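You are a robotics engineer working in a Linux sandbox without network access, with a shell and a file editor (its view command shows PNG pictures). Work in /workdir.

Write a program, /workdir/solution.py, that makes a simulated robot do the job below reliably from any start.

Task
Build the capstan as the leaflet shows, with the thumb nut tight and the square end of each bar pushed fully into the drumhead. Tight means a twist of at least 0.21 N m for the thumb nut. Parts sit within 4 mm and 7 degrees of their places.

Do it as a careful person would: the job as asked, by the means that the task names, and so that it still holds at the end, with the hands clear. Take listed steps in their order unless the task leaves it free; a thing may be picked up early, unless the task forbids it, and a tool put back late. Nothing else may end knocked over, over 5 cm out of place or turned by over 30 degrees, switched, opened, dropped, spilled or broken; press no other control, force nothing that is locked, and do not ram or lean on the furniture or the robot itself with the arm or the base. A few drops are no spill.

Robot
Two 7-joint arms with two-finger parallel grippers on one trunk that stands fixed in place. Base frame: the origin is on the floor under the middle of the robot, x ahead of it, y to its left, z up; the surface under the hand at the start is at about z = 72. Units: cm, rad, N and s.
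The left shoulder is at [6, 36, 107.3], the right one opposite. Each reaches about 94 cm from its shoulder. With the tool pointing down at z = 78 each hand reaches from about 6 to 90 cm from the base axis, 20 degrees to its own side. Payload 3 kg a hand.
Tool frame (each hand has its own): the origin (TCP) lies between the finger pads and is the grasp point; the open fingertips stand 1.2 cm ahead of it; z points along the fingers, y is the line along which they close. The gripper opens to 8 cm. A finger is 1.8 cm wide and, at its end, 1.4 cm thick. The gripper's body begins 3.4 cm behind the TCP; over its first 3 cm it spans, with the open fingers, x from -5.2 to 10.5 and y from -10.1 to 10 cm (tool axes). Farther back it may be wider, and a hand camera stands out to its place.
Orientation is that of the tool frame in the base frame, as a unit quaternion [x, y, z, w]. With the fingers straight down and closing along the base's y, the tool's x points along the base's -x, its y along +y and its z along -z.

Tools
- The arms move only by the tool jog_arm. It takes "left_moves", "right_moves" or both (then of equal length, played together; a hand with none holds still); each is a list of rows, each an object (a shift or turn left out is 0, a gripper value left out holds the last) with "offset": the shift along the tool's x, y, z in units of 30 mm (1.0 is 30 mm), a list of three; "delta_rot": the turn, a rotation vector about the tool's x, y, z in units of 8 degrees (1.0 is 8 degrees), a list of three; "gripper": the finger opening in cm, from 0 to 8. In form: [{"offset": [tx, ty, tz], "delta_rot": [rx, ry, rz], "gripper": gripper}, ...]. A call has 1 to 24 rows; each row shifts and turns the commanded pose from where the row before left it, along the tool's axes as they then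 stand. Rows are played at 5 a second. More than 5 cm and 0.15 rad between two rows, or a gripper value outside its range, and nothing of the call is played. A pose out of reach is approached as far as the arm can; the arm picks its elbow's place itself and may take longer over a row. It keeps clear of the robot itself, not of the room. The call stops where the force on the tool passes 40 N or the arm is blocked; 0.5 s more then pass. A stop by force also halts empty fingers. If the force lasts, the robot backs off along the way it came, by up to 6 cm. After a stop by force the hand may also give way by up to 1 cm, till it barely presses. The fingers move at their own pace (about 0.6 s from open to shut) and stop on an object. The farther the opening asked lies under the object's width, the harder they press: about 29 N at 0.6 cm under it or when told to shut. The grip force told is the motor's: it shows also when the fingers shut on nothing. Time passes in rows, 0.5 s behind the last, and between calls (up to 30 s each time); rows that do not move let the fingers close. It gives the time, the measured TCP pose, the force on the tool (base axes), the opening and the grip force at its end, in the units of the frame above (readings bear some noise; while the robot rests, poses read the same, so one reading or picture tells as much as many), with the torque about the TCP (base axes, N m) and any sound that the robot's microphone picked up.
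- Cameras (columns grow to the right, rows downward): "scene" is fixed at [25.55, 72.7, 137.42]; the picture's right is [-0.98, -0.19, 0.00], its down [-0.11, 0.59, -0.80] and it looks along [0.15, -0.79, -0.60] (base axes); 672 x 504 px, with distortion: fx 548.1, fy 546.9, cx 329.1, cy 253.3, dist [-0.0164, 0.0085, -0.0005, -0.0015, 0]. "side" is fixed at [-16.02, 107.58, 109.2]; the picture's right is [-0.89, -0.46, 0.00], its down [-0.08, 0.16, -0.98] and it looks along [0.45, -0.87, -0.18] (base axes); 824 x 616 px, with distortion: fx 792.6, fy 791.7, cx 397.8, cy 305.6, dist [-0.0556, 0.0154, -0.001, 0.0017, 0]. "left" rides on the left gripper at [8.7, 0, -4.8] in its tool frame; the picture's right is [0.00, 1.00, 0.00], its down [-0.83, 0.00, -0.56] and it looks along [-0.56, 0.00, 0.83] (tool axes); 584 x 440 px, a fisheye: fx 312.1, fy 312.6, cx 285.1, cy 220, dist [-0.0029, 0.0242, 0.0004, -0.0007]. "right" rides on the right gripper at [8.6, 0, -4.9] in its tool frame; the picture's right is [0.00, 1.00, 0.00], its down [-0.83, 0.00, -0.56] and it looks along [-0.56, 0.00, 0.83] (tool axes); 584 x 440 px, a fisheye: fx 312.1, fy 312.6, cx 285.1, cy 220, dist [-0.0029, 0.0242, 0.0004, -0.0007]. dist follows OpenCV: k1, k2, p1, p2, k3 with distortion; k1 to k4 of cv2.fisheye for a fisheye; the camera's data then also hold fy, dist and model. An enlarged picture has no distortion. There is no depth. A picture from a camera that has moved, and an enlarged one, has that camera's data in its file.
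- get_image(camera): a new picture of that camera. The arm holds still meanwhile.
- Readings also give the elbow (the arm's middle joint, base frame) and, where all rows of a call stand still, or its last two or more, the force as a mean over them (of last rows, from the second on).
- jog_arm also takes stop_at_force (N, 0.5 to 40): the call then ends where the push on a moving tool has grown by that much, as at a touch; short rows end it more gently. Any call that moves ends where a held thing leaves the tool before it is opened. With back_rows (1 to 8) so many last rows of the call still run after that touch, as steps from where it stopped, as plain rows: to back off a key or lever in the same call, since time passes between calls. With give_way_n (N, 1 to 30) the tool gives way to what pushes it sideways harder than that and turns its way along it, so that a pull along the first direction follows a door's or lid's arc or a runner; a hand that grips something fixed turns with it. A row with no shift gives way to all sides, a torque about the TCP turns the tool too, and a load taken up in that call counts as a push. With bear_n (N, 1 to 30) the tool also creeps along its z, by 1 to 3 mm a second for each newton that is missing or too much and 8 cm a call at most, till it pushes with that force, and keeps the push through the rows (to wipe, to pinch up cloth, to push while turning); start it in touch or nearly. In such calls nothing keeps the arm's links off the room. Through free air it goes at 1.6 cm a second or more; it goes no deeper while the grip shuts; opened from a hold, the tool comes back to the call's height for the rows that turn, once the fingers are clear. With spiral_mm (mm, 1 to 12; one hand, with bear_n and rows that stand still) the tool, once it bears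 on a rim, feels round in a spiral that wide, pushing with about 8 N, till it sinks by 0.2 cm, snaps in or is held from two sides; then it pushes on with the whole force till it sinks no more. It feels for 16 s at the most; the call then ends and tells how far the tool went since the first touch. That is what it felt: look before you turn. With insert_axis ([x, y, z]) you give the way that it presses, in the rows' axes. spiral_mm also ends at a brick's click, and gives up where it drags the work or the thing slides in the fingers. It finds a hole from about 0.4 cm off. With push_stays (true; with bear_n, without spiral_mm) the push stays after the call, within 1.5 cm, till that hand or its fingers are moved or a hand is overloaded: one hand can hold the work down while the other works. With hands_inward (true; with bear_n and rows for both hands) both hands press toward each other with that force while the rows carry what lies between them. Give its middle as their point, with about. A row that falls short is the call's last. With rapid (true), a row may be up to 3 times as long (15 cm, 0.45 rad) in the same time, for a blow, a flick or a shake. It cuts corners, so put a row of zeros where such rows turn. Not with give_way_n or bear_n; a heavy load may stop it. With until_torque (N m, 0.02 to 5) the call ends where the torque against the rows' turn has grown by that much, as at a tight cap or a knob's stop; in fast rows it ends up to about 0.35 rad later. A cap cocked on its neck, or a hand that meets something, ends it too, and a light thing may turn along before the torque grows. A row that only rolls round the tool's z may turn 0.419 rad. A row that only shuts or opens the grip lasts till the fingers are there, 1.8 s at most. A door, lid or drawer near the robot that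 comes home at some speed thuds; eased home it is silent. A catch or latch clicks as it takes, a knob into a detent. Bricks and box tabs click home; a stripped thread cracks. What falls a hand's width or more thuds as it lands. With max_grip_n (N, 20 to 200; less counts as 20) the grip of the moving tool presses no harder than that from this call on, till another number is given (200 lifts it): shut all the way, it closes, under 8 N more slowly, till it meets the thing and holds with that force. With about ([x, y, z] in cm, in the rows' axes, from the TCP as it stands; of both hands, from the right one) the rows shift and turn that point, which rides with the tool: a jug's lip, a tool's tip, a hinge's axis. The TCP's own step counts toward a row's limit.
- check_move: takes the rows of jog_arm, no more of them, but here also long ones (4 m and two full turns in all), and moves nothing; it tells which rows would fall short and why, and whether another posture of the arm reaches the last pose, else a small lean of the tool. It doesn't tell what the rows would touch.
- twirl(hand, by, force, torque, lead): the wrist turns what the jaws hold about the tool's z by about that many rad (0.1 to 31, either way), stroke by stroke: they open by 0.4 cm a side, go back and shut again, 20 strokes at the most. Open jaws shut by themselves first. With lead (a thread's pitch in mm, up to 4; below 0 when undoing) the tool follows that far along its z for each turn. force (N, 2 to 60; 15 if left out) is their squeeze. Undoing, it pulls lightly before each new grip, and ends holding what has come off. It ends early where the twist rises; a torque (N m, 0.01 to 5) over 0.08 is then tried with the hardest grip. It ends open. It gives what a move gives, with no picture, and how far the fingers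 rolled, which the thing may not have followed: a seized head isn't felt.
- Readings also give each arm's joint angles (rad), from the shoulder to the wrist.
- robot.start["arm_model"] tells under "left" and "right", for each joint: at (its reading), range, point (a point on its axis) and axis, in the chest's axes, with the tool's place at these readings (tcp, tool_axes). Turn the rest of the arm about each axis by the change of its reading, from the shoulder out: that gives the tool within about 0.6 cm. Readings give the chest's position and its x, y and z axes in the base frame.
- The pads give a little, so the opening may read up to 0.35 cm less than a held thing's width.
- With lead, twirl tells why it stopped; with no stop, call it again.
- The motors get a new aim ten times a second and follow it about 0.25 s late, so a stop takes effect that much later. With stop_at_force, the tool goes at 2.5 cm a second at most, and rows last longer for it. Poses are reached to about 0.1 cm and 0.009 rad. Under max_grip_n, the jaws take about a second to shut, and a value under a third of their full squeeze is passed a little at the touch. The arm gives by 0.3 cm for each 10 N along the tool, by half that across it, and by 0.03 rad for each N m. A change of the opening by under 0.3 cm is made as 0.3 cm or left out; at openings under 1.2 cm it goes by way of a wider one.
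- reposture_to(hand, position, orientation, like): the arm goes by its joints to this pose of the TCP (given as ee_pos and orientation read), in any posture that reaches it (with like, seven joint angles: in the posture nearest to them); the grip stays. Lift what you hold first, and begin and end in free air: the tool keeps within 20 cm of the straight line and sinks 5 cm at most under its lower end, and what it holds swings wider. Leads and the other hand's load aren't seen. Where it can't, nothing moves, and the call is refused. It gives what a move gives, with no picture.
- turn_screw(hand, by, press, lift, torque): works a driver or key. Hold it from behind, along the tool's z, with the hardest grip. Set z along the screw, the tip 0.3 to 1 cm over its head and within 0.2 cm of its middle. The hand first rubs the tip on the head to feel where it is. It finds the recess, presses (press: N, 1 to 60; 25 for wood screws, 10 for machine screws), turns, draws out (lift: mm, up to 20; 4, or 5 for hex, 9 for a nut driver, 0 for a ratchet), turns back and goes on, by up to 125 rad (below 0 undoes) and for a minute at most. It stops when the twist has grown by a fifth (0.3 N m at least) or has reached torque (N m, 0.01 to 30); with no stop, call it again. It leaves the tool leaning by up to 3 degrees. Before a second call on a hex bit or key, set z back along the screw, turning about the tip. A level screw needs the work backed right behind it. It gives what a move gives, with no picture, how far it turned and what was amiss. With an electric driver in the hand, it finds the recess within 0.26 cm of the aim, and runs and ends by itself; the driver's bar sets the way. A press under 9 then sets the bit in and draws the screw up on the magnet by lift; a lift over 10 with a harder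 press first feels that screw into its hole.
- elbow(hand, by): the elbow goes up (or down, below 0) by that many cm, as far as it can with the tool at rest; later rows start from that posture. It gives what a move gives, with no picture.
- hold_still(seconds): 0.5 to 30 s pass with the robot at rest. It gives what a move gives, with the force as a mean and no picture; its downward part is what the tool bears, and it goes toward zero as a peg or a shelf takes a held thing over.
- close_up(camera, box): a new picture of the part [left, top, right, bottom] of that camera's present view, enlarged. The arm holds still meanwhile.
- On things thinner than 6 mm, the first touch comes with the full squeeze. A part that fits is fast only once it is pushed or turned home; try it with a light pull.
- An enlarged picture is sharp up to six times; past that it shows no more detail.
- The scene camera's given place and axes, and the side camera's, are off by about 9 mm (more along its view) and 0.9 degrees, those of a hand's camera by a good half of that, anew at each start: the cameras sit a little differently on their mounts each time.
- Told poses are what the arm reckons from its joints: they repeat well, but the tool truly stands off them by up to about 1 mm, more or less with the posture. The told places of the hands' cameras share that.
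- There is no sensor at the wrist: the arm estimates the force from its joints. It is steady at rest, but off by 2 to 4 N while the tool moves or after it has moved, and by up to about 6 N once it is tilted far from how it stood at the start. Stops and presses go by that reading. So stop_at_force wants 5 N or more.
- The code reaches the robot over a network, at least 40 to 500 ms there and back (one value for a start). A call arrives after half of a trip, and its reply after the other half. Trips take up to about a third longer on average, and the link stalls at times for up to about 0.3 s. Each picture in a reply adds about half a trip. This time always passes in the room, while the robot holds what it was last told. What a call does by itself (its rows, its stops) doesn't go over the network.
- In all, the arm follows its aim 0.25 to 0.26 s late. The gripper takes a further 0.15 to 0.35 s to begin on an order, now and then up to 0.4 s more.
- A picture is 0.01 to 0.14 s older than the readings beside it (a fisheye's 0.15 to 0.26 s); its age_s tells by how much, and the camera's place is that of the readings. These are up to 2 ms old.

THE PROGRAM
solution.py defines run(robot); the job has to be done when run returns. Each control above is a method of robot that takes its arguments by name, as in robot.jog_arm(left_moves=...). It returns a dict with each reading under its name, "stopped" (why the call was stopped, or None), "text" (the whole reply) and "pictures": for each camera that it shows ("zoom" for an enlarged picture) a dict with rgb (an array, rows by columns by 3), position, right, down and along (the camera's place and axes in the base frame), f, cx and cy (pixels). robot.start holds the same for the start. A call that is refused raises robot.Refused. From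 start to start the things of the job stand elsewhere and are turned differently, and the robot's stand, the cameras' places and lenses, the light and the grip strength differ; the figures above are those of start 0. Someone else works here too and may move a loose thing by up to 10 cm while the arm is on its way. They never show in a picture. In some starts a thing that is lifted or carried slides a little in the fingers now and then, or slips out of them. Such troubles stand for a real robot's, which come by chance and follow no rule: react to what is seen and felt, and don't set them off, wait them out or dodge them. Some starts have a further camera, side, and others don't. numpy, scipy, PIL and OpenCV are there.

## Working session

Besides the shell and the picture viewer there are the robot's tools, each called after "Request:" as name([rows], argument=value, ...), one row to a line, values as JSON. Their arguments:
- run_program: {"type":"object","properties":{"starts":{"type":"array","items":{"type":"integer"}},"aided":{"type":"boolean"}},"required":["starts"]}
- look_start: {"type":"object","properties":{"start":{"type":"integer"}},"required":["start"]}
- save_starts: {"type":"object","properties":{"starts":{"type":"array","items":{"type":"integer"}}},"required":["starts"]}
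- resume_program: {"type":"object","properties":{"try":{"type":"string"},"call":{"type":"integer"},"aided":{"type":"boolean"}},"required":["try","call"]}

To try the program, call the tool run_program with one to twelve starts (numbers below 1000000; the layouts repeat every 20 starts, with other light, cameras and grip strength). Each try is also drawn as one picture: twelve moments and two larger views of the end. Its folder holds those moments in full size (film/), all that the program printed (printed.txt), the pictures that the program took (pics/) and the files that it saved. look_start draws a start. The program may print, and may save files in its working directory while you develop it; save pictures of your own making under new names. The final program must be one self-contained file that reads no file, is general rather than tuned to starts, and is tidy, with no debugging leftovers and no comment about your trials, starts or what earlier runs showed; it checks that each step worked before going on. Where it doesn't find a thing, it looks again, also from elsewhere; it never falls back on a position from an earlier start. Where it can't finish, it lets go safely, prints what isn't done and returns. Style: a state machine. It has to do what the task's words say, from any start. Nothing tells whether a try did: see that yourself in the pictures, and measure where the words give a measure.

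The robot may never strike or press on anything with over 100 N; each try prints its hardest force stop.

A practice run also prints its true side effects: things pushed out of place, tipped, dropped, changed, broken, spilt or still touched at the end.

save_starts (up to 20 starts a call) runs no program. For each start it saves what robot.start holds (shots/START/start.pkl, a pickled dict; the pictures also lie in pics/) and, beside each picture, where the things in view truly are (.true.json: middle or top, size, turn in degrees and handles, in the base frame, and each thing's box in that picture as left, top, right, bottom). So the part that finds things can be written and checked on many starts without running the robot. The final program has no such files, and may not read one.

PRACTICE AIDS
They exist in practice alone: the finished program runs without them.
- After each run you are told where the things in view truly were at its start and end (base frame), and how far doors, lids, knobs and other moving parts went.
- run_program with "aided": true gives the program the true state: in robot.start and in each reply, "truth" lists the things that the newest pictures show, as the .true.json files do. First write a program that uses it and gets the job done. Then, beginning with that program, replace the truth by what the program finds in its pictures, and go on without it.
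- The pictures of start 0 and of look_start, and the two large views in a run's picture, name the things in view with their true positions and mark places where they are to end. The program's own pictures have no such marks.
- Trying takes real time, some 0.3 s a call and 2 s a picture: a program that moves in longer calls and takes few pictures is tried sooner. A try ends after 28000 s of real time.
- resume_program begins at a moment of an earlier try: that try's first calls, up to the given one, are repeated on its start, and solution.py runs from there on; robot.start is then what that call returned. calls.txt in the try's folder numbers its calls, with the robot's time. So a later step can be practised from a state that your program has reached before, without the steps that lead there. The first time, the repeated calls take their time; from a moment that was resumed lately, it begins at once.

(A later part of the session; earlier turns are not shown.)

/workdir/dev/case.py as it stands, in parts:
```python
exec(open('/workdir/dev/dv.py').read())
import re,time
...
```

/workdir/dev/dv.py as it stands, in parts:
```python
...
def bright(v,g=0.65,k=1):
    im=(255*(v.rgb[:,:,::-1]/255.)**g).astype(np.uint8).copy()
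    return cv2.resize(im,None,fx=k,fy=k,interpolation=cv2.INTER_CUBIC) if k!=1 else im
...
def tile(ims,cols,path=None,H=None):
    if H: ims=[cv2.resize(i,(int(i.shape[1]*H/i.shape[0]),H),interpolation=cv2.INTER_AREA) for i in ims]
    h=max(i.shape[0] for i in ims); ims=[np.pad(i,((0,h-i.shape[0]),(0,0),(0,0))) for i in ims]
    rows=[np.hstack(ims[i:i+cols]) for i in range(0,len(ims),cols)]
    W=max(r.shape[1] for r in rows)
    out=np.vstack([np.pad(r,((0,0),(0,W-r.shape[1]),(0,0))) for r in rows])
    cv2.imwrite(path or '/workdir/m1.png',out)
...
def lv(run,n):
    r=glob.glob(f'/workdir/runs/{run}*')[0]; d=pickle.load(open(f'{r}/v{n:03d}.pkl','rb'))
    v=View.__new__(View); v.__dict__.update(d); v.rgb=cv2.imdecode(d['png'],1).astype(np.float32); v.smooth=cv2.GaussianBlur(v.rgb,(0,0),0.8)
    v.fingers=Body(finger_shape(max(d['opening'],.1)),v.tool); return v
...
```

```bash
cd /workdir && cat > dev/t50.py <<'E'
exec(open('/workdir/dev/dv.py').read())
ims=[]
for run,ns in (('042_start62',(74,75,88,89,96,97,114,115,117,119,81,82)),):
    for n in ns:
        v=lv(run,n); im=bright(v,0.7); cv2.putText(im,str(n),(5,25),0,0.8,(255,255,255),2); ims.append(im)
tile(ims,4,H=380)
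E
python3 dev/t50.py; cat src/d_search.py
```

```text
# ----------------------------------------------------------------------------
# Finding loose things by colour and outline
# ----------------------------------------------------------------------------

TABLE_LEVEL, MAT_LEVEL = 72.0, 72.9
CELL = 0.15

# Logarithms of red and blue over green, less those of the mat.
HUES = {"mat": (0.0, 0.0), "table": (0.17, -0.14), "deck": (0.36, -0.41), "drum": (0.6, -0.47),
        "red": (1.0, -0.25), "faint red": (0.62, -0.15), "ash": (0.35, -0.62), "brass": (0.43, -0.95)}


def hue(colours):
    logs = np.log(np.asarray(colours, float) + 2.0)
    return logs[..., ::2] - logs[..., 1:2]


def mat_hue(view):
    """The mat is the bluest wide patch before the robot."""
    spots = np.stack(np.meshgrid(np.arange(35.0, 75.0), np.arange(-30.0, 30.0), MAT_LEVEL), -1).reshape(-1, 3)
    pixels = view.project(spots)
    hues = hue(view.colours(pixels[view.shows(pixels)]))
    blueness = hues[:, 1] - hues[:, 0]
    return np.median(hues[blueness > np.percentile(blueness, 60)], axis=0)


def resting(shape, tip, yaws):
    """The shape tipped over as given, on the mat with its middle above the origin, at each of the yaws."""
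    body = Body(shape, tip)
    settled = shift(*-body.middle[:2], MAT_LEVEL - body.points[:, 2].min()) @ tip
    return [Body(shape, turn(Z, yaw) @ settled) for yaw in yaws]


class Kind:
    """A sort of thing and how it is recognised.

    hues are those that it shows, its own first, and alike are the materials that may be taken for it.
    rests are its ways to lie on a level, and leans further ones for when it has fallen onto something.
    enough is the share of its edges that shows it, and gloss the width (cells) of its highlights.
    """

    def __init__(self, name, shape, hues, alike, rests, leans=(), tries=3, enough=0.42, gloss=0):
        self.name, self.shape, self.hues, self.alike = name, shape, hues, alike
        self.tries, self.enough, self.gloss = tries, enough, gloss
        self.rests, self.leans = ([body for tip, yaws in ways for body in resting(shape, tip, yaws)] for ways in (rests, leans))
        self.radius = np.linalg.norm(self.rests[0].points - self.rests[0].middle, axis=1).max()


UPRIGHT = np.eye(4)
ALL_ROUND, TWELFTHS = range(0, 360, 15), range(0, 360, 30)
EVERY_TIP = [turn(Y, pitch) @ turn(Z, roll) for pitch in range(22, 170, 17)
             for roll in np.linspace(0, 360, 4 * round(4 * np.sin(np.radians(pitch))), endpoint=False)]

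BARRELS = Kind("barrel", BARREL, ["deck"], [], [(UPRIGHT, range(0, 90, 6))])
WHELPS = Kind("whelp", WHELP, ["red", "faint red"], ["red", "oak"],
              [(tip, ALL_ROUND) for tip in (UPRIGHT, turn(X, 90), turn(X, -90), turn(Y, -90), turn(Y, 84), turn(X, 180))],
              [(tip, ALL_ROUND) for tip in EVERY_TIP])
WHELPS.rests += resting(WHELP_IN_HOLDER, UPRIGHT, ALL_ROUND)
DRUMHEADS = Kind("drumhead", DRUMHEAD, ["drum"], ["drum", "oak"],
                 [(UPRIGHT, [0]), (turn(Y, 11), range(0, 360, 45)), (turn(X, 180), [0]), (turn(Y, 90), ALL_ROUND)],
                 [(turn(Y, pitch), TWELFTHS) for pitch in (22, 33, 45, 60, 75, 160)])
NUTS = Kind("thumb nut", NUT, ["brass", "ash"], ["brass", "ash"],
            [(UPRIGHT, [0]), (turn(X, 180), [0]), (turn(Y, 35), range(0, 360, 45)), (turn(Y, 90), TWELFTHS)],
            [(turn(Y, pitch), TWELFTHS) for pitch in (18, 55, 72, 110, 135, 160)], tries=12, enough=0.3, gloss=5)
BARS = Kind("bar", BAR, ["ash", "brass", "deck"], ["ash", "brass", "deck"], [(UPRIGHT, range(0, 360, 5))],
            [(turn(Y, pitch), range(0, 360, 6)) for pitch in (*range(-72, 0, 8), *range(8, 80, 8))])


class Plan:
    """A view laid flat on the mat, between two corners: the hue that is seen against each cell."""

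    def __init__(self, view, low, high):
        self.eye, self.low = view.eye, np.asarray(low, float)
        xs, ys = (np.arange(a, b, CELL) for a, b in zip(low, high))
        pixels = view.project(np.stack(np.meshgrid(xs, ys, MAT_LEVEL), -1)[:, :, 0])
        hues = hue(view.colours(pixels)) - view.white
        self.seen = view.shows(pixels)
        self.hues = np.argmin([np.sum((hues - value) ** 2, -1) for value in HUES.values()], axis=0)

    def mask(self, names):
        return self.seen & np.isin(self.hues, [list(HUES).index(name) for name in names])

    def cells(self, points):
        drop = np.maximum(self.eye[2] - points[..., 2:], 0.5)
        flat = self.eye[:2] + (points[..., :2] - self.eye[:2]) * (self.eye[2] - MAT_LEVEL) / drop
        return (flat - self.low) / CELL

    def point(self, cell, z):
        flat = self.low + CELL * np.asarray(cell)
        return np.r_[self.eye[:2] + (flat - self.eye[:2]) * (self.eye[2] - z) / (self.eye[2] - MAT_LEVEL), z]

    def draw(self, body, hues=None, corner=(0, 0), size=None):
        """The cells in which the body shows one of the hues, or shows at all."""
        canvas = np.zeros(self.seen.shape if size is None else size, np.uint8)
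        for solid in sorted(body.shape, key=lambda solid: body.pose[2, :3] @ solid.middle):
            outline = cv2.convexHull(np.int32(8 * (self.cells(carry(body.pose, solid.points)) - corner)))
            cv2.fillConvexPoly(canvas, outline, int(hues is None or solid.material in hues), shift=3)
        return canvas


def disc(cells):
    return cv2.getStructuringElement(cv2.MORPH_ELLIPSE, (2 * cells + 1,) * 2)


def grown(mask, cells):
    return cv2.dilate(np.uint8(mask), disc(cells))


def evidence_of(plan, kind, known):
    """For each cell 1 where it shows the kind's hue, -1 where it shows another and 0 where it tells nothing."""
    behind, alike, tall = np.zeros((3, *plan.seen.shape), np.uint8)
    for body in known:
        behind |= plan.draw(body)
        alike |= plan.draw(body, kind.alike)
        tall |= plan.draw(Body([solid for solid in body.shape if carry(body.pose, solid.middle)[2] > MAT_LEVEL + DISC_TOP], body.pose))
    mask = np.where(grown(behind, 3), plan.mask(kind.hues[:1]), plan.mask(kind.hues)) & (grown(alike, 3) == 0)
    mask = cv2.morphologyEx(np.uint8(mask), cv2.MORPH_OPEN, np.ones((2, 2)))
    mask = cv2.morphologyEx(mask, cv2.MORPH_CLOSE, disc(kind.gloss))
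    unsure = ~plan.seen | (grown(alike | tall, 3) > 0)
    return np.float32(np.where(mask, 1, np.where(unsure, 0, -1)))


def slide(plan, kind, evidence, body, reach):
    """Slide a body by up to reach to where it best covers the evidence: score, share covered and the body there."""
    cells, margin = plan.cells(body.points), int(reach / CELL)
    corner = np.floor(cells.min(0)).astype(int) - 3
    size = np.ceil(cells.max(0)).astype(int) + 4 - corner
    inside = plan.draw(body, kind.hues, corner, size[::-1])
    window = cv2.warpAffine(evidence, np.c_[np.eye(2), margin - corner], (size + 2 * margin).tolist(), flags=cv2.INTER_NEAREST)
    scores = (cv2.matchTemplate(window, np.float32(inside), cv2.TM_CCORR)
              - cv2.matchTemplate(np.maximum(window, 0), np.float32(grown(inside, 2) - inside), cv2.TM_CCORR) / 2)
    _, score, _, place = cv2.minMaxLoc(scores)
    middle = body.middle
    moved = plan.point(plan.cells(middle) + place - margin, middle[2])
    return score, score / max(inside.sum(), 1), Body(body.shape, pose(moved - middle) @ body.pose)


def spot(plan, kind, known=()):
    """Roughly where things of a kind are on the plan. Wooden patches that run off it are the floor."""
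    evidence = evidence_of(plan, kind, known)
    labels, _ = ndimage.label(plan.mask(["deck", "ash", "brass"]))
    rim = np.r_[labels[0], labels[-1], labels[:, 0], labels[:, -1]]
    mask = (evidence > 0) & ~np.isin(labels, rim[rim > 0])
    smallest = max(0.5, 0.06 * kind.radius**2) / CELL**2
    things = []
    for _ in range(20):
        labels, count = ndimage.label(grown(mask, 1))
        areas = ndimage.sum(mask, labels, np.arange(1, count + 1))
        if count == 0 or areas.max() < smallest:
            break
        blob = mask & (labels == 1 + np.argmax(areas))
        cells = np.argwhere(blob)[:, ::-1]
        reach = 0.5 + CELL * np.abs(cells - cells.mean(0)).max()
        bodies = (Body(rest.shape, shift(*plan.point(cells.mean(0), rest.middle[2])[:2]) @ rest.pose) for rest in kind.rests)
        own = np.minimum(evidence, blob)
        _, covered, best = max((slide(plan, kind, own, body, reach) for body in bodies), key=lambda match: match[0])
        explained = grown(plan.draw(best), 2) > 0
        if covered < 0.3 or not (explained & blob).any():
            mask &= ~blob
        else:
            mask &= ~explained
            evidence[explained] = 0
            things.append(best)
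    return things


def crossing(eyes, points):
    """Where lines of sight through the points come nearest to each other, and by how much they miss."""
    across = [np.eye(3) - np.outer(ray, ray) for ray in unit(np.subtract(points, eyes))]
    nearest = np.linalg.solve(sum(across) + 1e-4 * np.eye(3), sum(a @ point + 1e-4 * point / len(points) for a, point in zip(across, points)))
    return nearest, max(np.linalg.norm(a @ (nearest - point)) for a, point in zip(across, points))


def guess_poses(views, kind, rests, rough, known, reach=2.5):
    """The poses near a rough one that best explain the outlines in all the views, the likeliest first."""
    near = shift(*rough.middle[:2], max(0.0, rough.points[:, 2].min() - MAT_LEVEL))
    centres = [view.on_level(view.project(rough.middle), MAT_LEVEL)[:2] for view in views]
    plans = [Plan(view, centre - 15, centre + 15) for view, centre in zip(views, centres)]
    evidences = [evidence_of(plan, kind, known) for plan in plans]
    matches = []
    for rest in rests:
        body = Body(rest.shape, near @ rest.pose)
        scores, covers, slid = zip(*(slide(plan, kind, evidence, body, reach) for plan, evidence in zip(plans, evidences)))
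        middle, miss = crossing([view.eye for view in views], [each.middle for each in slid])
        if np.mean(covers) > 0.25 and TABLE_LEVEL - MAT_LEVEL - 0.7 < middle[2] - rest.middle[2] < near[2, 3] + 4.5:
            matches.append((sum(scores) / (1 + miss), Body(rest.shape, pose(middle - body.middle) @ body.pose)))
    matches.sort(key=lambda match: -match[0])
    guesses = []
    for score, body in matches:
        if score < 0.5 * matches[0][0] or len(guesses) == 24:
            break
        alike = [guess for guess in guesses if guess.shape is body.shape and np.allclose(guess.pose[2, :3], body.pose[2, :3])]
        if len(alike) < kind.tries and all(turn_between(body.pose, guess.pose) > 25 for guess in alike):
            guesses.append(body)
    return guesses


def locate(views, kind, rough, known, others):
    """The thing of a kind near a rough pose, fitted to its edges, and the share of them that was found."""
    if clearance(rough, known, 4.0) < 4.0:
        rough = next(iter(guess_poses(views, kind, kind.rests, rough, known, 5.5)), rough)
    best, share, body = 0.0, 0.0, None
    for rests, trust in ((kind.rests, 1.0), (kind.leans, 0.8)):
        for guess in guess_poses(views, kind, rests, rough, known) if share < 1.6 * kind.enough else ():
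            found = fit(views, guess, others, (0.4, 0.4, 0.4, 8, 8, 8), 0.6, pivot=pose(guess.middle))
            worth = trust * found**3 * sum(len(expected_edges(view, guess, others)[0]) for view in views)
            if worth > best:
                best, share, body = worth, found, guess
    for level in (TABLE_LEVEL, MAT_LEVEL) if body else ():
        gap = body.points[:, 2].min() - level
        if abs(gap) < 0.35:
            body.pose = shift(z=-gap) @ body.pose
    return share, body
```

View /workdir/m1.png

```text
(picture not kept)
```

```bash
cd /workdir && cat src/b_fit.py src/f_bench.py
```

```text
# ----------------------------------------------------------------------------
# Fitting shapes to the edges in pictures
# ----------------------------------------------------------------------------

# The colours of faces that look up. Only their ratios are used, so light and colour cast drop out.
COLOURS = {
    "mat": (40, 44, 43), "deck": (110, 84, 55), "steel": (52, 50, 45), "iron": (38, 33, 28),
    "oak": (54, 30, 17), "brass": (105, 74, 24), "drum": (99, 60, 36), "red": (100, 37, 28),
    "ash": (108, 82, 41), "holder": (100, 96, 85), "pad": (44, 39, 33), "hand": (160, 148, 126),
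    "table": (125, 116, 100), "vague": (60, 60, 60),
}
DARK = 5.0
MOSTLY_HUE = np.eye(3) - 0.7 / 3

# How far (cm) a hand may stand from where its joints put it.
ARM_PLAY = 0.04


def tint(colours):
    """Logarithmic colour in which brightness counts far less than hue."""
    return np.log(np.asarray(colours, float) + DARK) @ MOSTLY_HUE


def expected_edges(view, body, others, spacing=5.0):
    """The edges of the body that should show in a view: points, normals in the picture, colour steps."""
    eye = carry(inverse(body.pose), view.eye)
    pixel = np.linalg.norm(eye - body.shape[0].middle) / view.focal[0]
    parts = [solid.outline(eye, body.pose[2, :3], spacing / view.focal[0]) for solid in body.shape]
    points, tangents = (np.concatenate(part) for part in zip(*parts))
    pixels = view.project(carry(body.pose, points))
    along = unit(view.project(carry(body.pose, points + 0.01 * tangents)) - pixels)
    keep = view.shows(pixels, 5)
    points, pixels, normals = points[keep], pixels[keep], along[keep, ::-1] * (1, -1)
    sides = np.concatenate([pixels + d * normals for d in (-0.7, 0.7, -2.5, 2.5)])
    reach, material, owner, rise = (a.reshape(4, -1) for a in cast([body, *others], view.eye, view.rays(sides)))
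    colours = np.array([COLOURS[name] for name in material.ravel()], float).reshape(4, -1, 3)
    tints = tint(colours * np.exp(0.7 * (rise[..., None] - 1)))
    steps = tints[1] - tints[0]
    keep = (np.linalg.norm(steps, axis=1) > 0.15) & (material != "vague").all(0) & (owner[:2] == 0).any(0)
    keep &= (np.linalg.norm(tints[2:] - tints[:2], axis=2) < 0.12).all(0)
    keep &= (reach[:2] > np.linalg.norm(points - eye, axis=1) - 0.15 - 3 * pixel).all(0)
    return points[keep], normals[keep], steps[keep]


def find_edges(view, pixels, normals, steps, reach):
    """Along each normal, the offset of the picture's edge that best shows the colour step."""
    offsets = np.arange(-np.ceil(reach) - 3, np.ceil(reach) + 3.1, 0.5)
    line = pixels[:, None] + offsets[:, None] * normals[:, None]
    beside = normals[:, None, ::-1] * (1.5, -1.5)
    profile = sum(view.colours(line + k * beside) for k in (-1, 0, 1)) / 3
    slope = np.linalg.norm(profile[:, 6:-4] - profile[:, 4:-6], axis=2)
    tints = tint(profile)
    seen = tints[:, 10:] - tints[:, :-10]
    size, wanted = np.linalg.norm(seen, axis=2), np.linalg.norm(steps, axis=1)[:, None]
    likeness = np.einsum("nmc,nc->nm", seen, steps) / (size * wanted + 1e-9)
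    score = np.clip((likeness - 0.5) * 2, 0, 1) * np.minimum(size / wanted, 1)
    offsets = offsets[5:-5]
    peak = (slope[:, 1:-1] >= slope[:, :-2]) & (slope[:, 1:-1] > slope[:, 2:]) & (slope[:, 1:-1] > 0.8)
    score = score[:, 1:-1] * peak * view.shows(line[:, 6:-6])
    best = np.argmax(score * np.exp(-0.7 * (offsets[1:-1] / reach) ** 2), axis=1)
    rows = np.arange(len(best))
    a, b, c = (slope[rows, best + k] for k in range(3))
    fine = 0.25 * (a - c) / np.minimum(a - 2 * b + c, -1e-6)
    return offsets[best + 1] + np.clip(fine, -0.5, 0.5), score[rows, best] > 0.25


def weights(normals):
    """What each edge point counts for: a bar's short ends tell about as much as its long sides."""
    sectors = (np.degrees(np.arctan2(normals[:, 1], normals[:, 0])) + 22.5) % 180 // 45
    return np.sum(sectors == sectors[:, None], axis=1) ** -0.5


def adjust(pairs, others, arrange, spread, reach):
    """Fit parameters so that each (view, body) pair's edges lie on those in the picture.

    arrange(parameters) sets the poses, spread is each parameter's expected size and reach (cm)
    is how far the edges may be off at first. Gives the share of the edges that were found.
    """
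    spread = np.asarray(spread, float)
    values = np.zeros(len(spread))
    share = 0.0
    for stage in (reach, 0.6 * reach, 0.3 * reach, 0.12 * reach, 0.0, 0.0):
        arrange(values)
        matches, worth, expected = [], [], 0.0
        for view, body in pairs:
            points, normals, steps = expected_edges(view, body, [o for o in others if o is not body])
            if len(points):
                places = carry(body.pose, points)
                window = max(3.0, stage * view.focal[0] / np.linalg.norm(places.mean(0) - view.eye))
                pixels = view.project(places)
                offset, good = find_edges(view, pixels, normals, steps, window)
                goal = np.sum(pixels * normals, 1) + offset
                matches.append((view, body, points[good], normals[good], goal[good], window))
                worth.append(weights(normals)[good])
                expected += weights(normals).sum()
        if sum(len(m[2]) for m in matches) < 12:
            return 0.0
        scale = np.concatenate([np.full(len(m[2]), m[5] / 4) for m in matches])

        def misses(trial):
            arrange(trial)
            return np.concatenate([np.sum(view.project(carry(body.pose, points)) * normals, 1) - goal
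                                   for view, body, points, normals, goal, _ in matches])

        miss = misses(values)
        slopes = np.column_stack([(misses(values + 1e-3 * step) - miss) / 1e-3 for step in np.diag(spread)])
        change = np.zeros(len(spread))
        for _ in range(8):
            weight = 1 / (1 + ((miss + slopes @ change) / scale) ** 2) ** 2 / (8 * scale**2)
            normal = slopes.T @ (slopes * weight[:, None]) + np.eye(len(spread))
            change = -np.linalg.solve(normal, slopes.T @ (weight * miss) + values / spread)
        values = values + change * spread
        share = np.concatenate(worth) @ (np.abs(misses(values)) < 1.5) / expected
    return share


def fit(views, body, others, spread, reach, pivot=None):
    """Move the body onto its edges; spread is in cm and degrees, in the axes of pivot."""
    start = body.pose
    pivot = start if pivot is None else pivot
    spread = np.asarray(spread, float) * np.repeat([1, np.pi / 180], 3)
    free = spread > 0
    views = [copy(view) for view in views]
    places = [view.pose for view in views]

    def arrange(values):
        step = np.zeros(6)
        step[free] = values[:free.sum()]
        body.pose = pivot @ twist(step) @ inverse(pivot) @ start
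        for view, place, play in zip(views, places, values[free.sum():].reshape(-1, 2)):
            view.pose = place @ shift(*play)

    plays = np.full(2 * len(views) if len(views) > 1 else 0, ARM_PLAY)
    return adjust([(view, body) for view in views], others, arrange, np.r_[spread[free], plays], reach)


def refit(views, body, others, spread, jumps, pivot=None):
    """Like fit, for a body that may also have made one of the jumps, given in the axes of pivot."""
    start = body.pose
    pivot = start if pivot is None else pivot
    results = []
    for jump in (np.eye(4), *jumps):
        body.pose = pivot @ jump @ inverse(pivot) @ start
        share = fit(views, body, others, spread, 0.4, pivot)
        results.append((share - (0.04 if results else 0.0), share, body.pose))
    _, share, body.pose = max(results, key=lambda result: result[0])
    return share


def agreement(views, body, others):
    """The share of the body's edges that the pictures show just where they should be."""
    found = []
    for view in views:
        points, normals, steps = expected_edges(view, body, others)
        if len(points):
            offset, good = find_edges(view, view.project(carry(body.pose, points)), normals, steps, 4.0)
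            found.append(good & (np.abs(offset) < 2.5))
    return np.concatenate(found).mean() if found else 0.0


# ----------------------------------------------------------------------------
# What is known of the bench
# ----------------------------------------------------------------------------

HOLE_DEPTH = 2.4
SIXTHS = range(0, 360, 60)


class Place:
    """Where a part belongs, in the barrel's frame; turns are the yaws that it may have there."""

    def __init__(self, kind, name, where, turns=(0,)):
        self.kind, self.name, self.where, self.turns = kind, name, where, turns
        self.filled = False
        self.tight = kind is not NUTS

    def is_met_by(self, part, bench):
        """Whether the part sits here well within the tolerance."""
        if part is None or not self.tight:
            return False
        miss = inverse(bench.seat(self)) @ part.pose
        return np.linalg.norm(miss[:3, 3]) < 0.27 and angle_between(miss[:3, 2], Z) < 5


def leaflet_places():
    """The places in the order of the leaflet's steps."""
    whelp = shift(BARREL_FLAT + 0.03, 0, DECK_TOP)
    bar = shift(DRUM_RADIUS - HOLE_DEPTH, 0, BARREL_TOP + HOLE_LEVEL)
    return [*(Place(WHELPS, f"whelp {n + 1}", turn(Z, yaw) @ whelp) for n, yaw in enumerate(SIXTHS)),
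            Place(DRUMHEADS, "drumhead", shift(z=BARREL_TOP), SIXTHS),
            Place(NUTS, "thumb nut", shift(z=BARREL_TOP + HUB_TOP), TWELFTHS),
            *(Place(BARS, f"bar {n + 1}", turn(Z, yaw) @ bar) for n, yaw in enumerate(SIXTHS))]


def hole_yaw(views, drumhead, others):
    """By how many degrees the bar holes in the rim are turned from the drumhead's x axis."""
    angles = np.radians(np.arange(0, 360, 0.25))
    outward = np.column_stack([np.cos(angles), np.sin(angles), 0 * angles])
    half = round(4 * np.degrees(HOLE_MOUTH / 2 / DRUM_RADIUS))
    score = np.zeros(240)
    for view in views:
        rings = [carry(drumhead.pose, DRUM_RADIUS * outward + (HOLE_LEVEL + z) * Z) for z in (-0.2, 0, 0.15, 0.3)]
        pixels = view.project(np.array(rings))
        light = np.log(view.colours(pixels).sum(-1) + DARK).mean(0)
        sight = rings[1] - view.eye
        facing = -np.sum(unit(sight) * (outward @ drumhead.pose[:3, :3].T), 1)
        free = cast([view.fingers, *others], view.eye, unit(sight))[0] > np.linalg.norm(sight, axis=1)
        seen = ndimage.minimum_filter1d((facing > 0.15) & free & view.shows(pixels).all(0), 25, mode="wrap")
        rise = ndimage.gaussian_filter1d(light, 3, order=1, mode="wrap") * facing * seen
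        score += (np.roll(rise, -half) - np.roll(rise, half)).reshape(6, -1).sum(0)
    return wrap(np.argmax(score) / 4, 60), score.max()


def find_mat(views):
    """The mat as a flat box."""
    corners = []
    for view in views:
        plan = Plan(view, (20, -60), (100, 60))
        mask = cv2.morphologyEx(np.uint8(plan.mask(["mat"])), cv2.MORPH_OPEN, np.ones((9, 9)))
        labels, count = ndimage.label(grown(mask, 6))
        if count:
            patch = (mask > 0) & (labels == 1 + np.argmax(np.bincount(labels.ravel())[1:]))
            spans = [np.nonzero(counts > 0.25 * counts.max())[0][[0, -1]] for counts in (patch.sum(0), patch.sum(1))]
            corners.append(plan.low + CELL * np.transpose(spans))
    if not corners:
        raise Trouble("the mat is not in view")
    low, high = np.concatenate(corners).min(0) - 0.25, np.concatenate(corners).max(0) + 0.25
    return Body([box(*zip(low, high), (TABLE_LEVEL, MAT_LEVEL), "mat")], np.eye(4))


def search_barrel(views, mat, fitted):
    """The barrel as wide pictures show it, with the parts that have been fitted (given in its frame)."""
    low, high = mat.points[:, :2].min(0), mat.points[:, :2].max(0)
    found = [(0.0, None)]
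    for view in views:
        for barrel in spot(Plan(view, low - 8, high + 8), BARRELS):
            for place in (barrel.pose, barrel.pose @ turn(Z, 90)):
                guess = Body(BARREL, place)
                around = [view.fingers, *(Body(part.shape, place @ part.pose) for part in fitted)]
                found.append((fit([view], guess, around, (1, 1, 0.3, 0, 0, 5), 1.5), guess))
    share, barrel = max(found, key=lambda item: item[0])
    if share < 0.5:
        raise Trouble("the barrel is not in view")
    return barrel


def calibrate_camera(hand, views, barrel):
    """Fit the camera's mount and the barrel's place to views from all round; gives the share of edges found."""
    for reach in (1.5, 0.3):
        mount, place = hand.mount, shift(z=MAT_LEVEL - barrel.position[2]) @ barrel.pose

        def arrange(values):
            hand.mount, barrel.pose = mount @ twist(values[:6]), place @ shift(*values[6:8]) @ turn(Z, values[8])
            for view, play in zip(views, values[9:].reshape(-1, 2)):
                view.pose = view.tool @ hand.mount @ shift(*play)

        spread = [0.5, 0.5, 0.5, 0.01, 0.01, 0.01, 0.7, 0.7, 2.0] + [ARM_PLAY] * (2 * len(views))
        share = adjust([(view, barrel) for view in views], [], arrange, spread, reach)
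        barrel.pose = max((barrel.pose, barrel.pose @ turn(Z, 90)), key=lambda place: agreement(
            views, Body(BARREL[3:4], place), [Body(BARREL[:3], place)]))
    return share


class Bench:
    """The barrel with what has been fitted to it, the mat and the loose parts."""

    def __init__(self, barrel, mat):
        self.barrel, self.mat = barrel, mat
        self.places = leaflet_places()
        self.loose = {kind: [] for kind in (DRUMHEADS, WHELPS, BARS, NUTS)}
        self.stands, self.clutter = [], np.zeros((0, 2))
        self.failures, self.hole_sightings = [], [(0.0, 0.1**3)]

    @property
    def bounds(self):
        return self.mat.points[:, :2].min(0), self.mat.points[:, :2].max(0)

    @property
    def surround(self):
        """The table round the mat."""
        (x0, y0), (x1, y1) = self.bounds
        spans = (((x0 - 12, x0), (y0, y1)), ((x1, x1 + 30), (y0, y1)),
                 ((x0 - 12, x1 + 30), (y0 - 25, y0)), ((x0 - 12, x1 + 30), (y1, y1 + 25)))
        return [Body([box(xs, ys, (TABLE_LEVEL - 1, TABLE_LEVEL), "table") for xs, ys in spans], np.eye(4))]

    @property
    def easel(self):
        """The room behind the mat that is left to the leaflet on its easel."""
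        (_, y0), (x1, y1) = self.bounds
        return Body([slab([(2.5, 0), (19, 27), (28, 27), (28, 0)], y1 - y0, "vague")], shift(x1, (y0 + y1) / 2, TABLE_LEVEL))

    def seat(self, place):
        return self.barrel.pose @ place.where

    def built(self, but=None):
        fitted = [place for place in self.places if place.filled and place is not but]
        return [self.barrel] + [Body(place.kind.shape, self.seat(place)) for place in fitted]

    def things(self, but=None):
        """All that stands on the mat, except for one loose part."""
        loose = [body for bodies in self.loose.values() for body in bodies if body is not but]
        return self.built() + self.stands + loose

    def is_on_stud(self, part):
        x, y, z = carry(inverse(self.barrel.pose), part.middle)
        return part.shape is NUT and np.hypot(x, y) < 0.6 and z > KEY_TOP

    def next_step(self):
        """The kind of part that the leaflet asks for next, and its empty places."""
        empty = [place for place in self.places if not place.filled]
        kind = empty[0].kind if empty else None
        return kind, [place for place in empty if place.kind is kind]

    def remove(self, kind, part):
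        """A loose part has been taken; its holder or its rails stay behind."""
        self.loose[kind].remove(part)
        if part.shape is WHELP_IN_HOLDER:
            self.stands.append(Body(HOLDER, part.pose))
        if kind is BARS and np.allclose(carry(part.pose, [0 * X, BAR_LENGTH * X])[:, 2], MAT_LEVEL + 1.2, atol=0.25):
            self.stands.append(Body(RAILS, part.pose))

    def hidden(self, points, eye, others=()):
        """The share of the points that the capstan or the others hide from an eye."""
        reach = cast([*self.built(), *others], eye, unit(points - eye))[0]
        return np.mean(reach < np.linalg.norm(points - eye, axis=1))

    def track_barrel(self, views, others, reach):
        """Correct the barrel's pose by the views; false if they don't show it there."""
        barrel = Body(BARREL, self.barrel.pose)
        seen = fit(views, barrel, [*others, *self.built()[1:]], (reach, reach, 0.15, 0.2, 0.2, 1), reach) > 0.4
        if seen:
            self.barrel = barrel
        return seen

    def follow_barrel(self, views):
        """Make sure of the barrel in wide pictures, and search for it if it has been moved."""
        around = self.built()[1:]
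        if max(fit([view], Body(BARREL, self.barrel.pose), around, (0.3, 0.3, 0.3, 0, 0, 1), 0.6) for view in views) < 0.5:
            fitted = [Body(place.kind.shape, place.where) for place in self.places if place.filled]
            found = search_barrel(views, self.mat, fitted).pose
            self.barrel.pose = min((found @ turn(Z, yaw) for yaw in range(0, 360, 90)),
                                   key=lambda place: turn_between(place, self.barrel.pose))

    def find_holes(self, view, others):
        """Put the places of the bars where the drumhead, which has some play on its key, has its holes."""
        seat = next(place for place in self.places if place.kind is DRUMHEADS)
        drumhead = Body(DRUMHEAD, self.seat(seat))
        around = [view.fingers, *others, *self.built(but=seat)]
        fit([view], drumhead, around, (0.1, 0.1, 0.05, 0.2, 0.2, 0), 0.3)
        turned, strength = hole_yaw([view], drumhead, around)
        if abs(turned) < 5:
            self.hole_sightings.append((turned, strength**3))
        yaws, worths = np.transpose(self.hole_sightings)
        off_centre = carry(inverse(self.seat(seat)), drumhead.position)
        play = shift(*off_centre) @ turn(Z, np.average(yaws, weights=worths))
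        for place, drawn in zip(self.places, leaflet_places()):
            if place.kind is BARS:
                place.where = play @ drawn.where

    def occupant(self, place, views):
        """The part that the views show in a place or part way in, if there is one."""
        part = Body(place.kind.shape, self.seat(place))
        out = X if place.kind is BARS else Z
        jumps = [pose(out * way) for way in (0.5, 1.0, 1.5)]
        around = [*(view.fingers for view in views[-1:] if len(views) == 1), *self.built(but=place), *self.surround]
        return part if refit(views, part, around, (0.15, 0.15, 0.15, 2, 2, 2), jumps) > 0.8 * place.kind.enough else None

    def note_parts(self, kind, views):
        """Add the loose parts of a kind that the views show on the mat and the table round it, short of the leaflet."""
        low, high = self.bounds
        sighted = []
        for view in views:
            for body in spot(Plan(view, low - (10, 16), high + (5, 16)), kind, self.things()):
                way = body.middle - view.eye
                reach = cast(self.built(), view.eye, unit(way)[None])[0][0] - 0.6
                body.pose = pose(unit(way) * min(0.0, reach - np.linalg.norm(way))) @ body.pose
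                distance = np.linalg.norm(body.middle - view.eye)
                nearer = [other for other in views if np.linalg.norm(body.middle - other.eye) < distance - 3]
                if body.middle[0] < high[0] + 3 and all(self.hidden(body.points, other.eye, [other.fingers]) > 0.15 for other in nearer):
                    sighted.append((distance, body))
        for _, body in sorted(sighted, key=lambda sighting: sighting[0]):
            if all(np.linalg.norm((body.middle - other.middle)[:2]) > 2.5 for other in self.loose[kind]):
                self.loose[kind].append(body)

    def take_stock(self, views):
        """Note anew where the loose parts are, and where the mat is not bare."""
        for bodies in self.loose.values():
            bodies.clear()
        for kind in self.loose:
            if not all(place.filled for place in self.places if place.kind is kind):
                self.note_parts(kind, views)
        low, high = self.bounds
        bare = np.any([Plan(view, low + 1, high - 1).mask(["mat"]) for view in views], axis=0)
        covered = cv2.morphologyEx(np.uint8(~bare), cv2.MORPH_OPEN, np.ones((3, 3)))
        self.clutter = low + 1 + CELL * np.argwhere(covered)[:, ::-1]
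```

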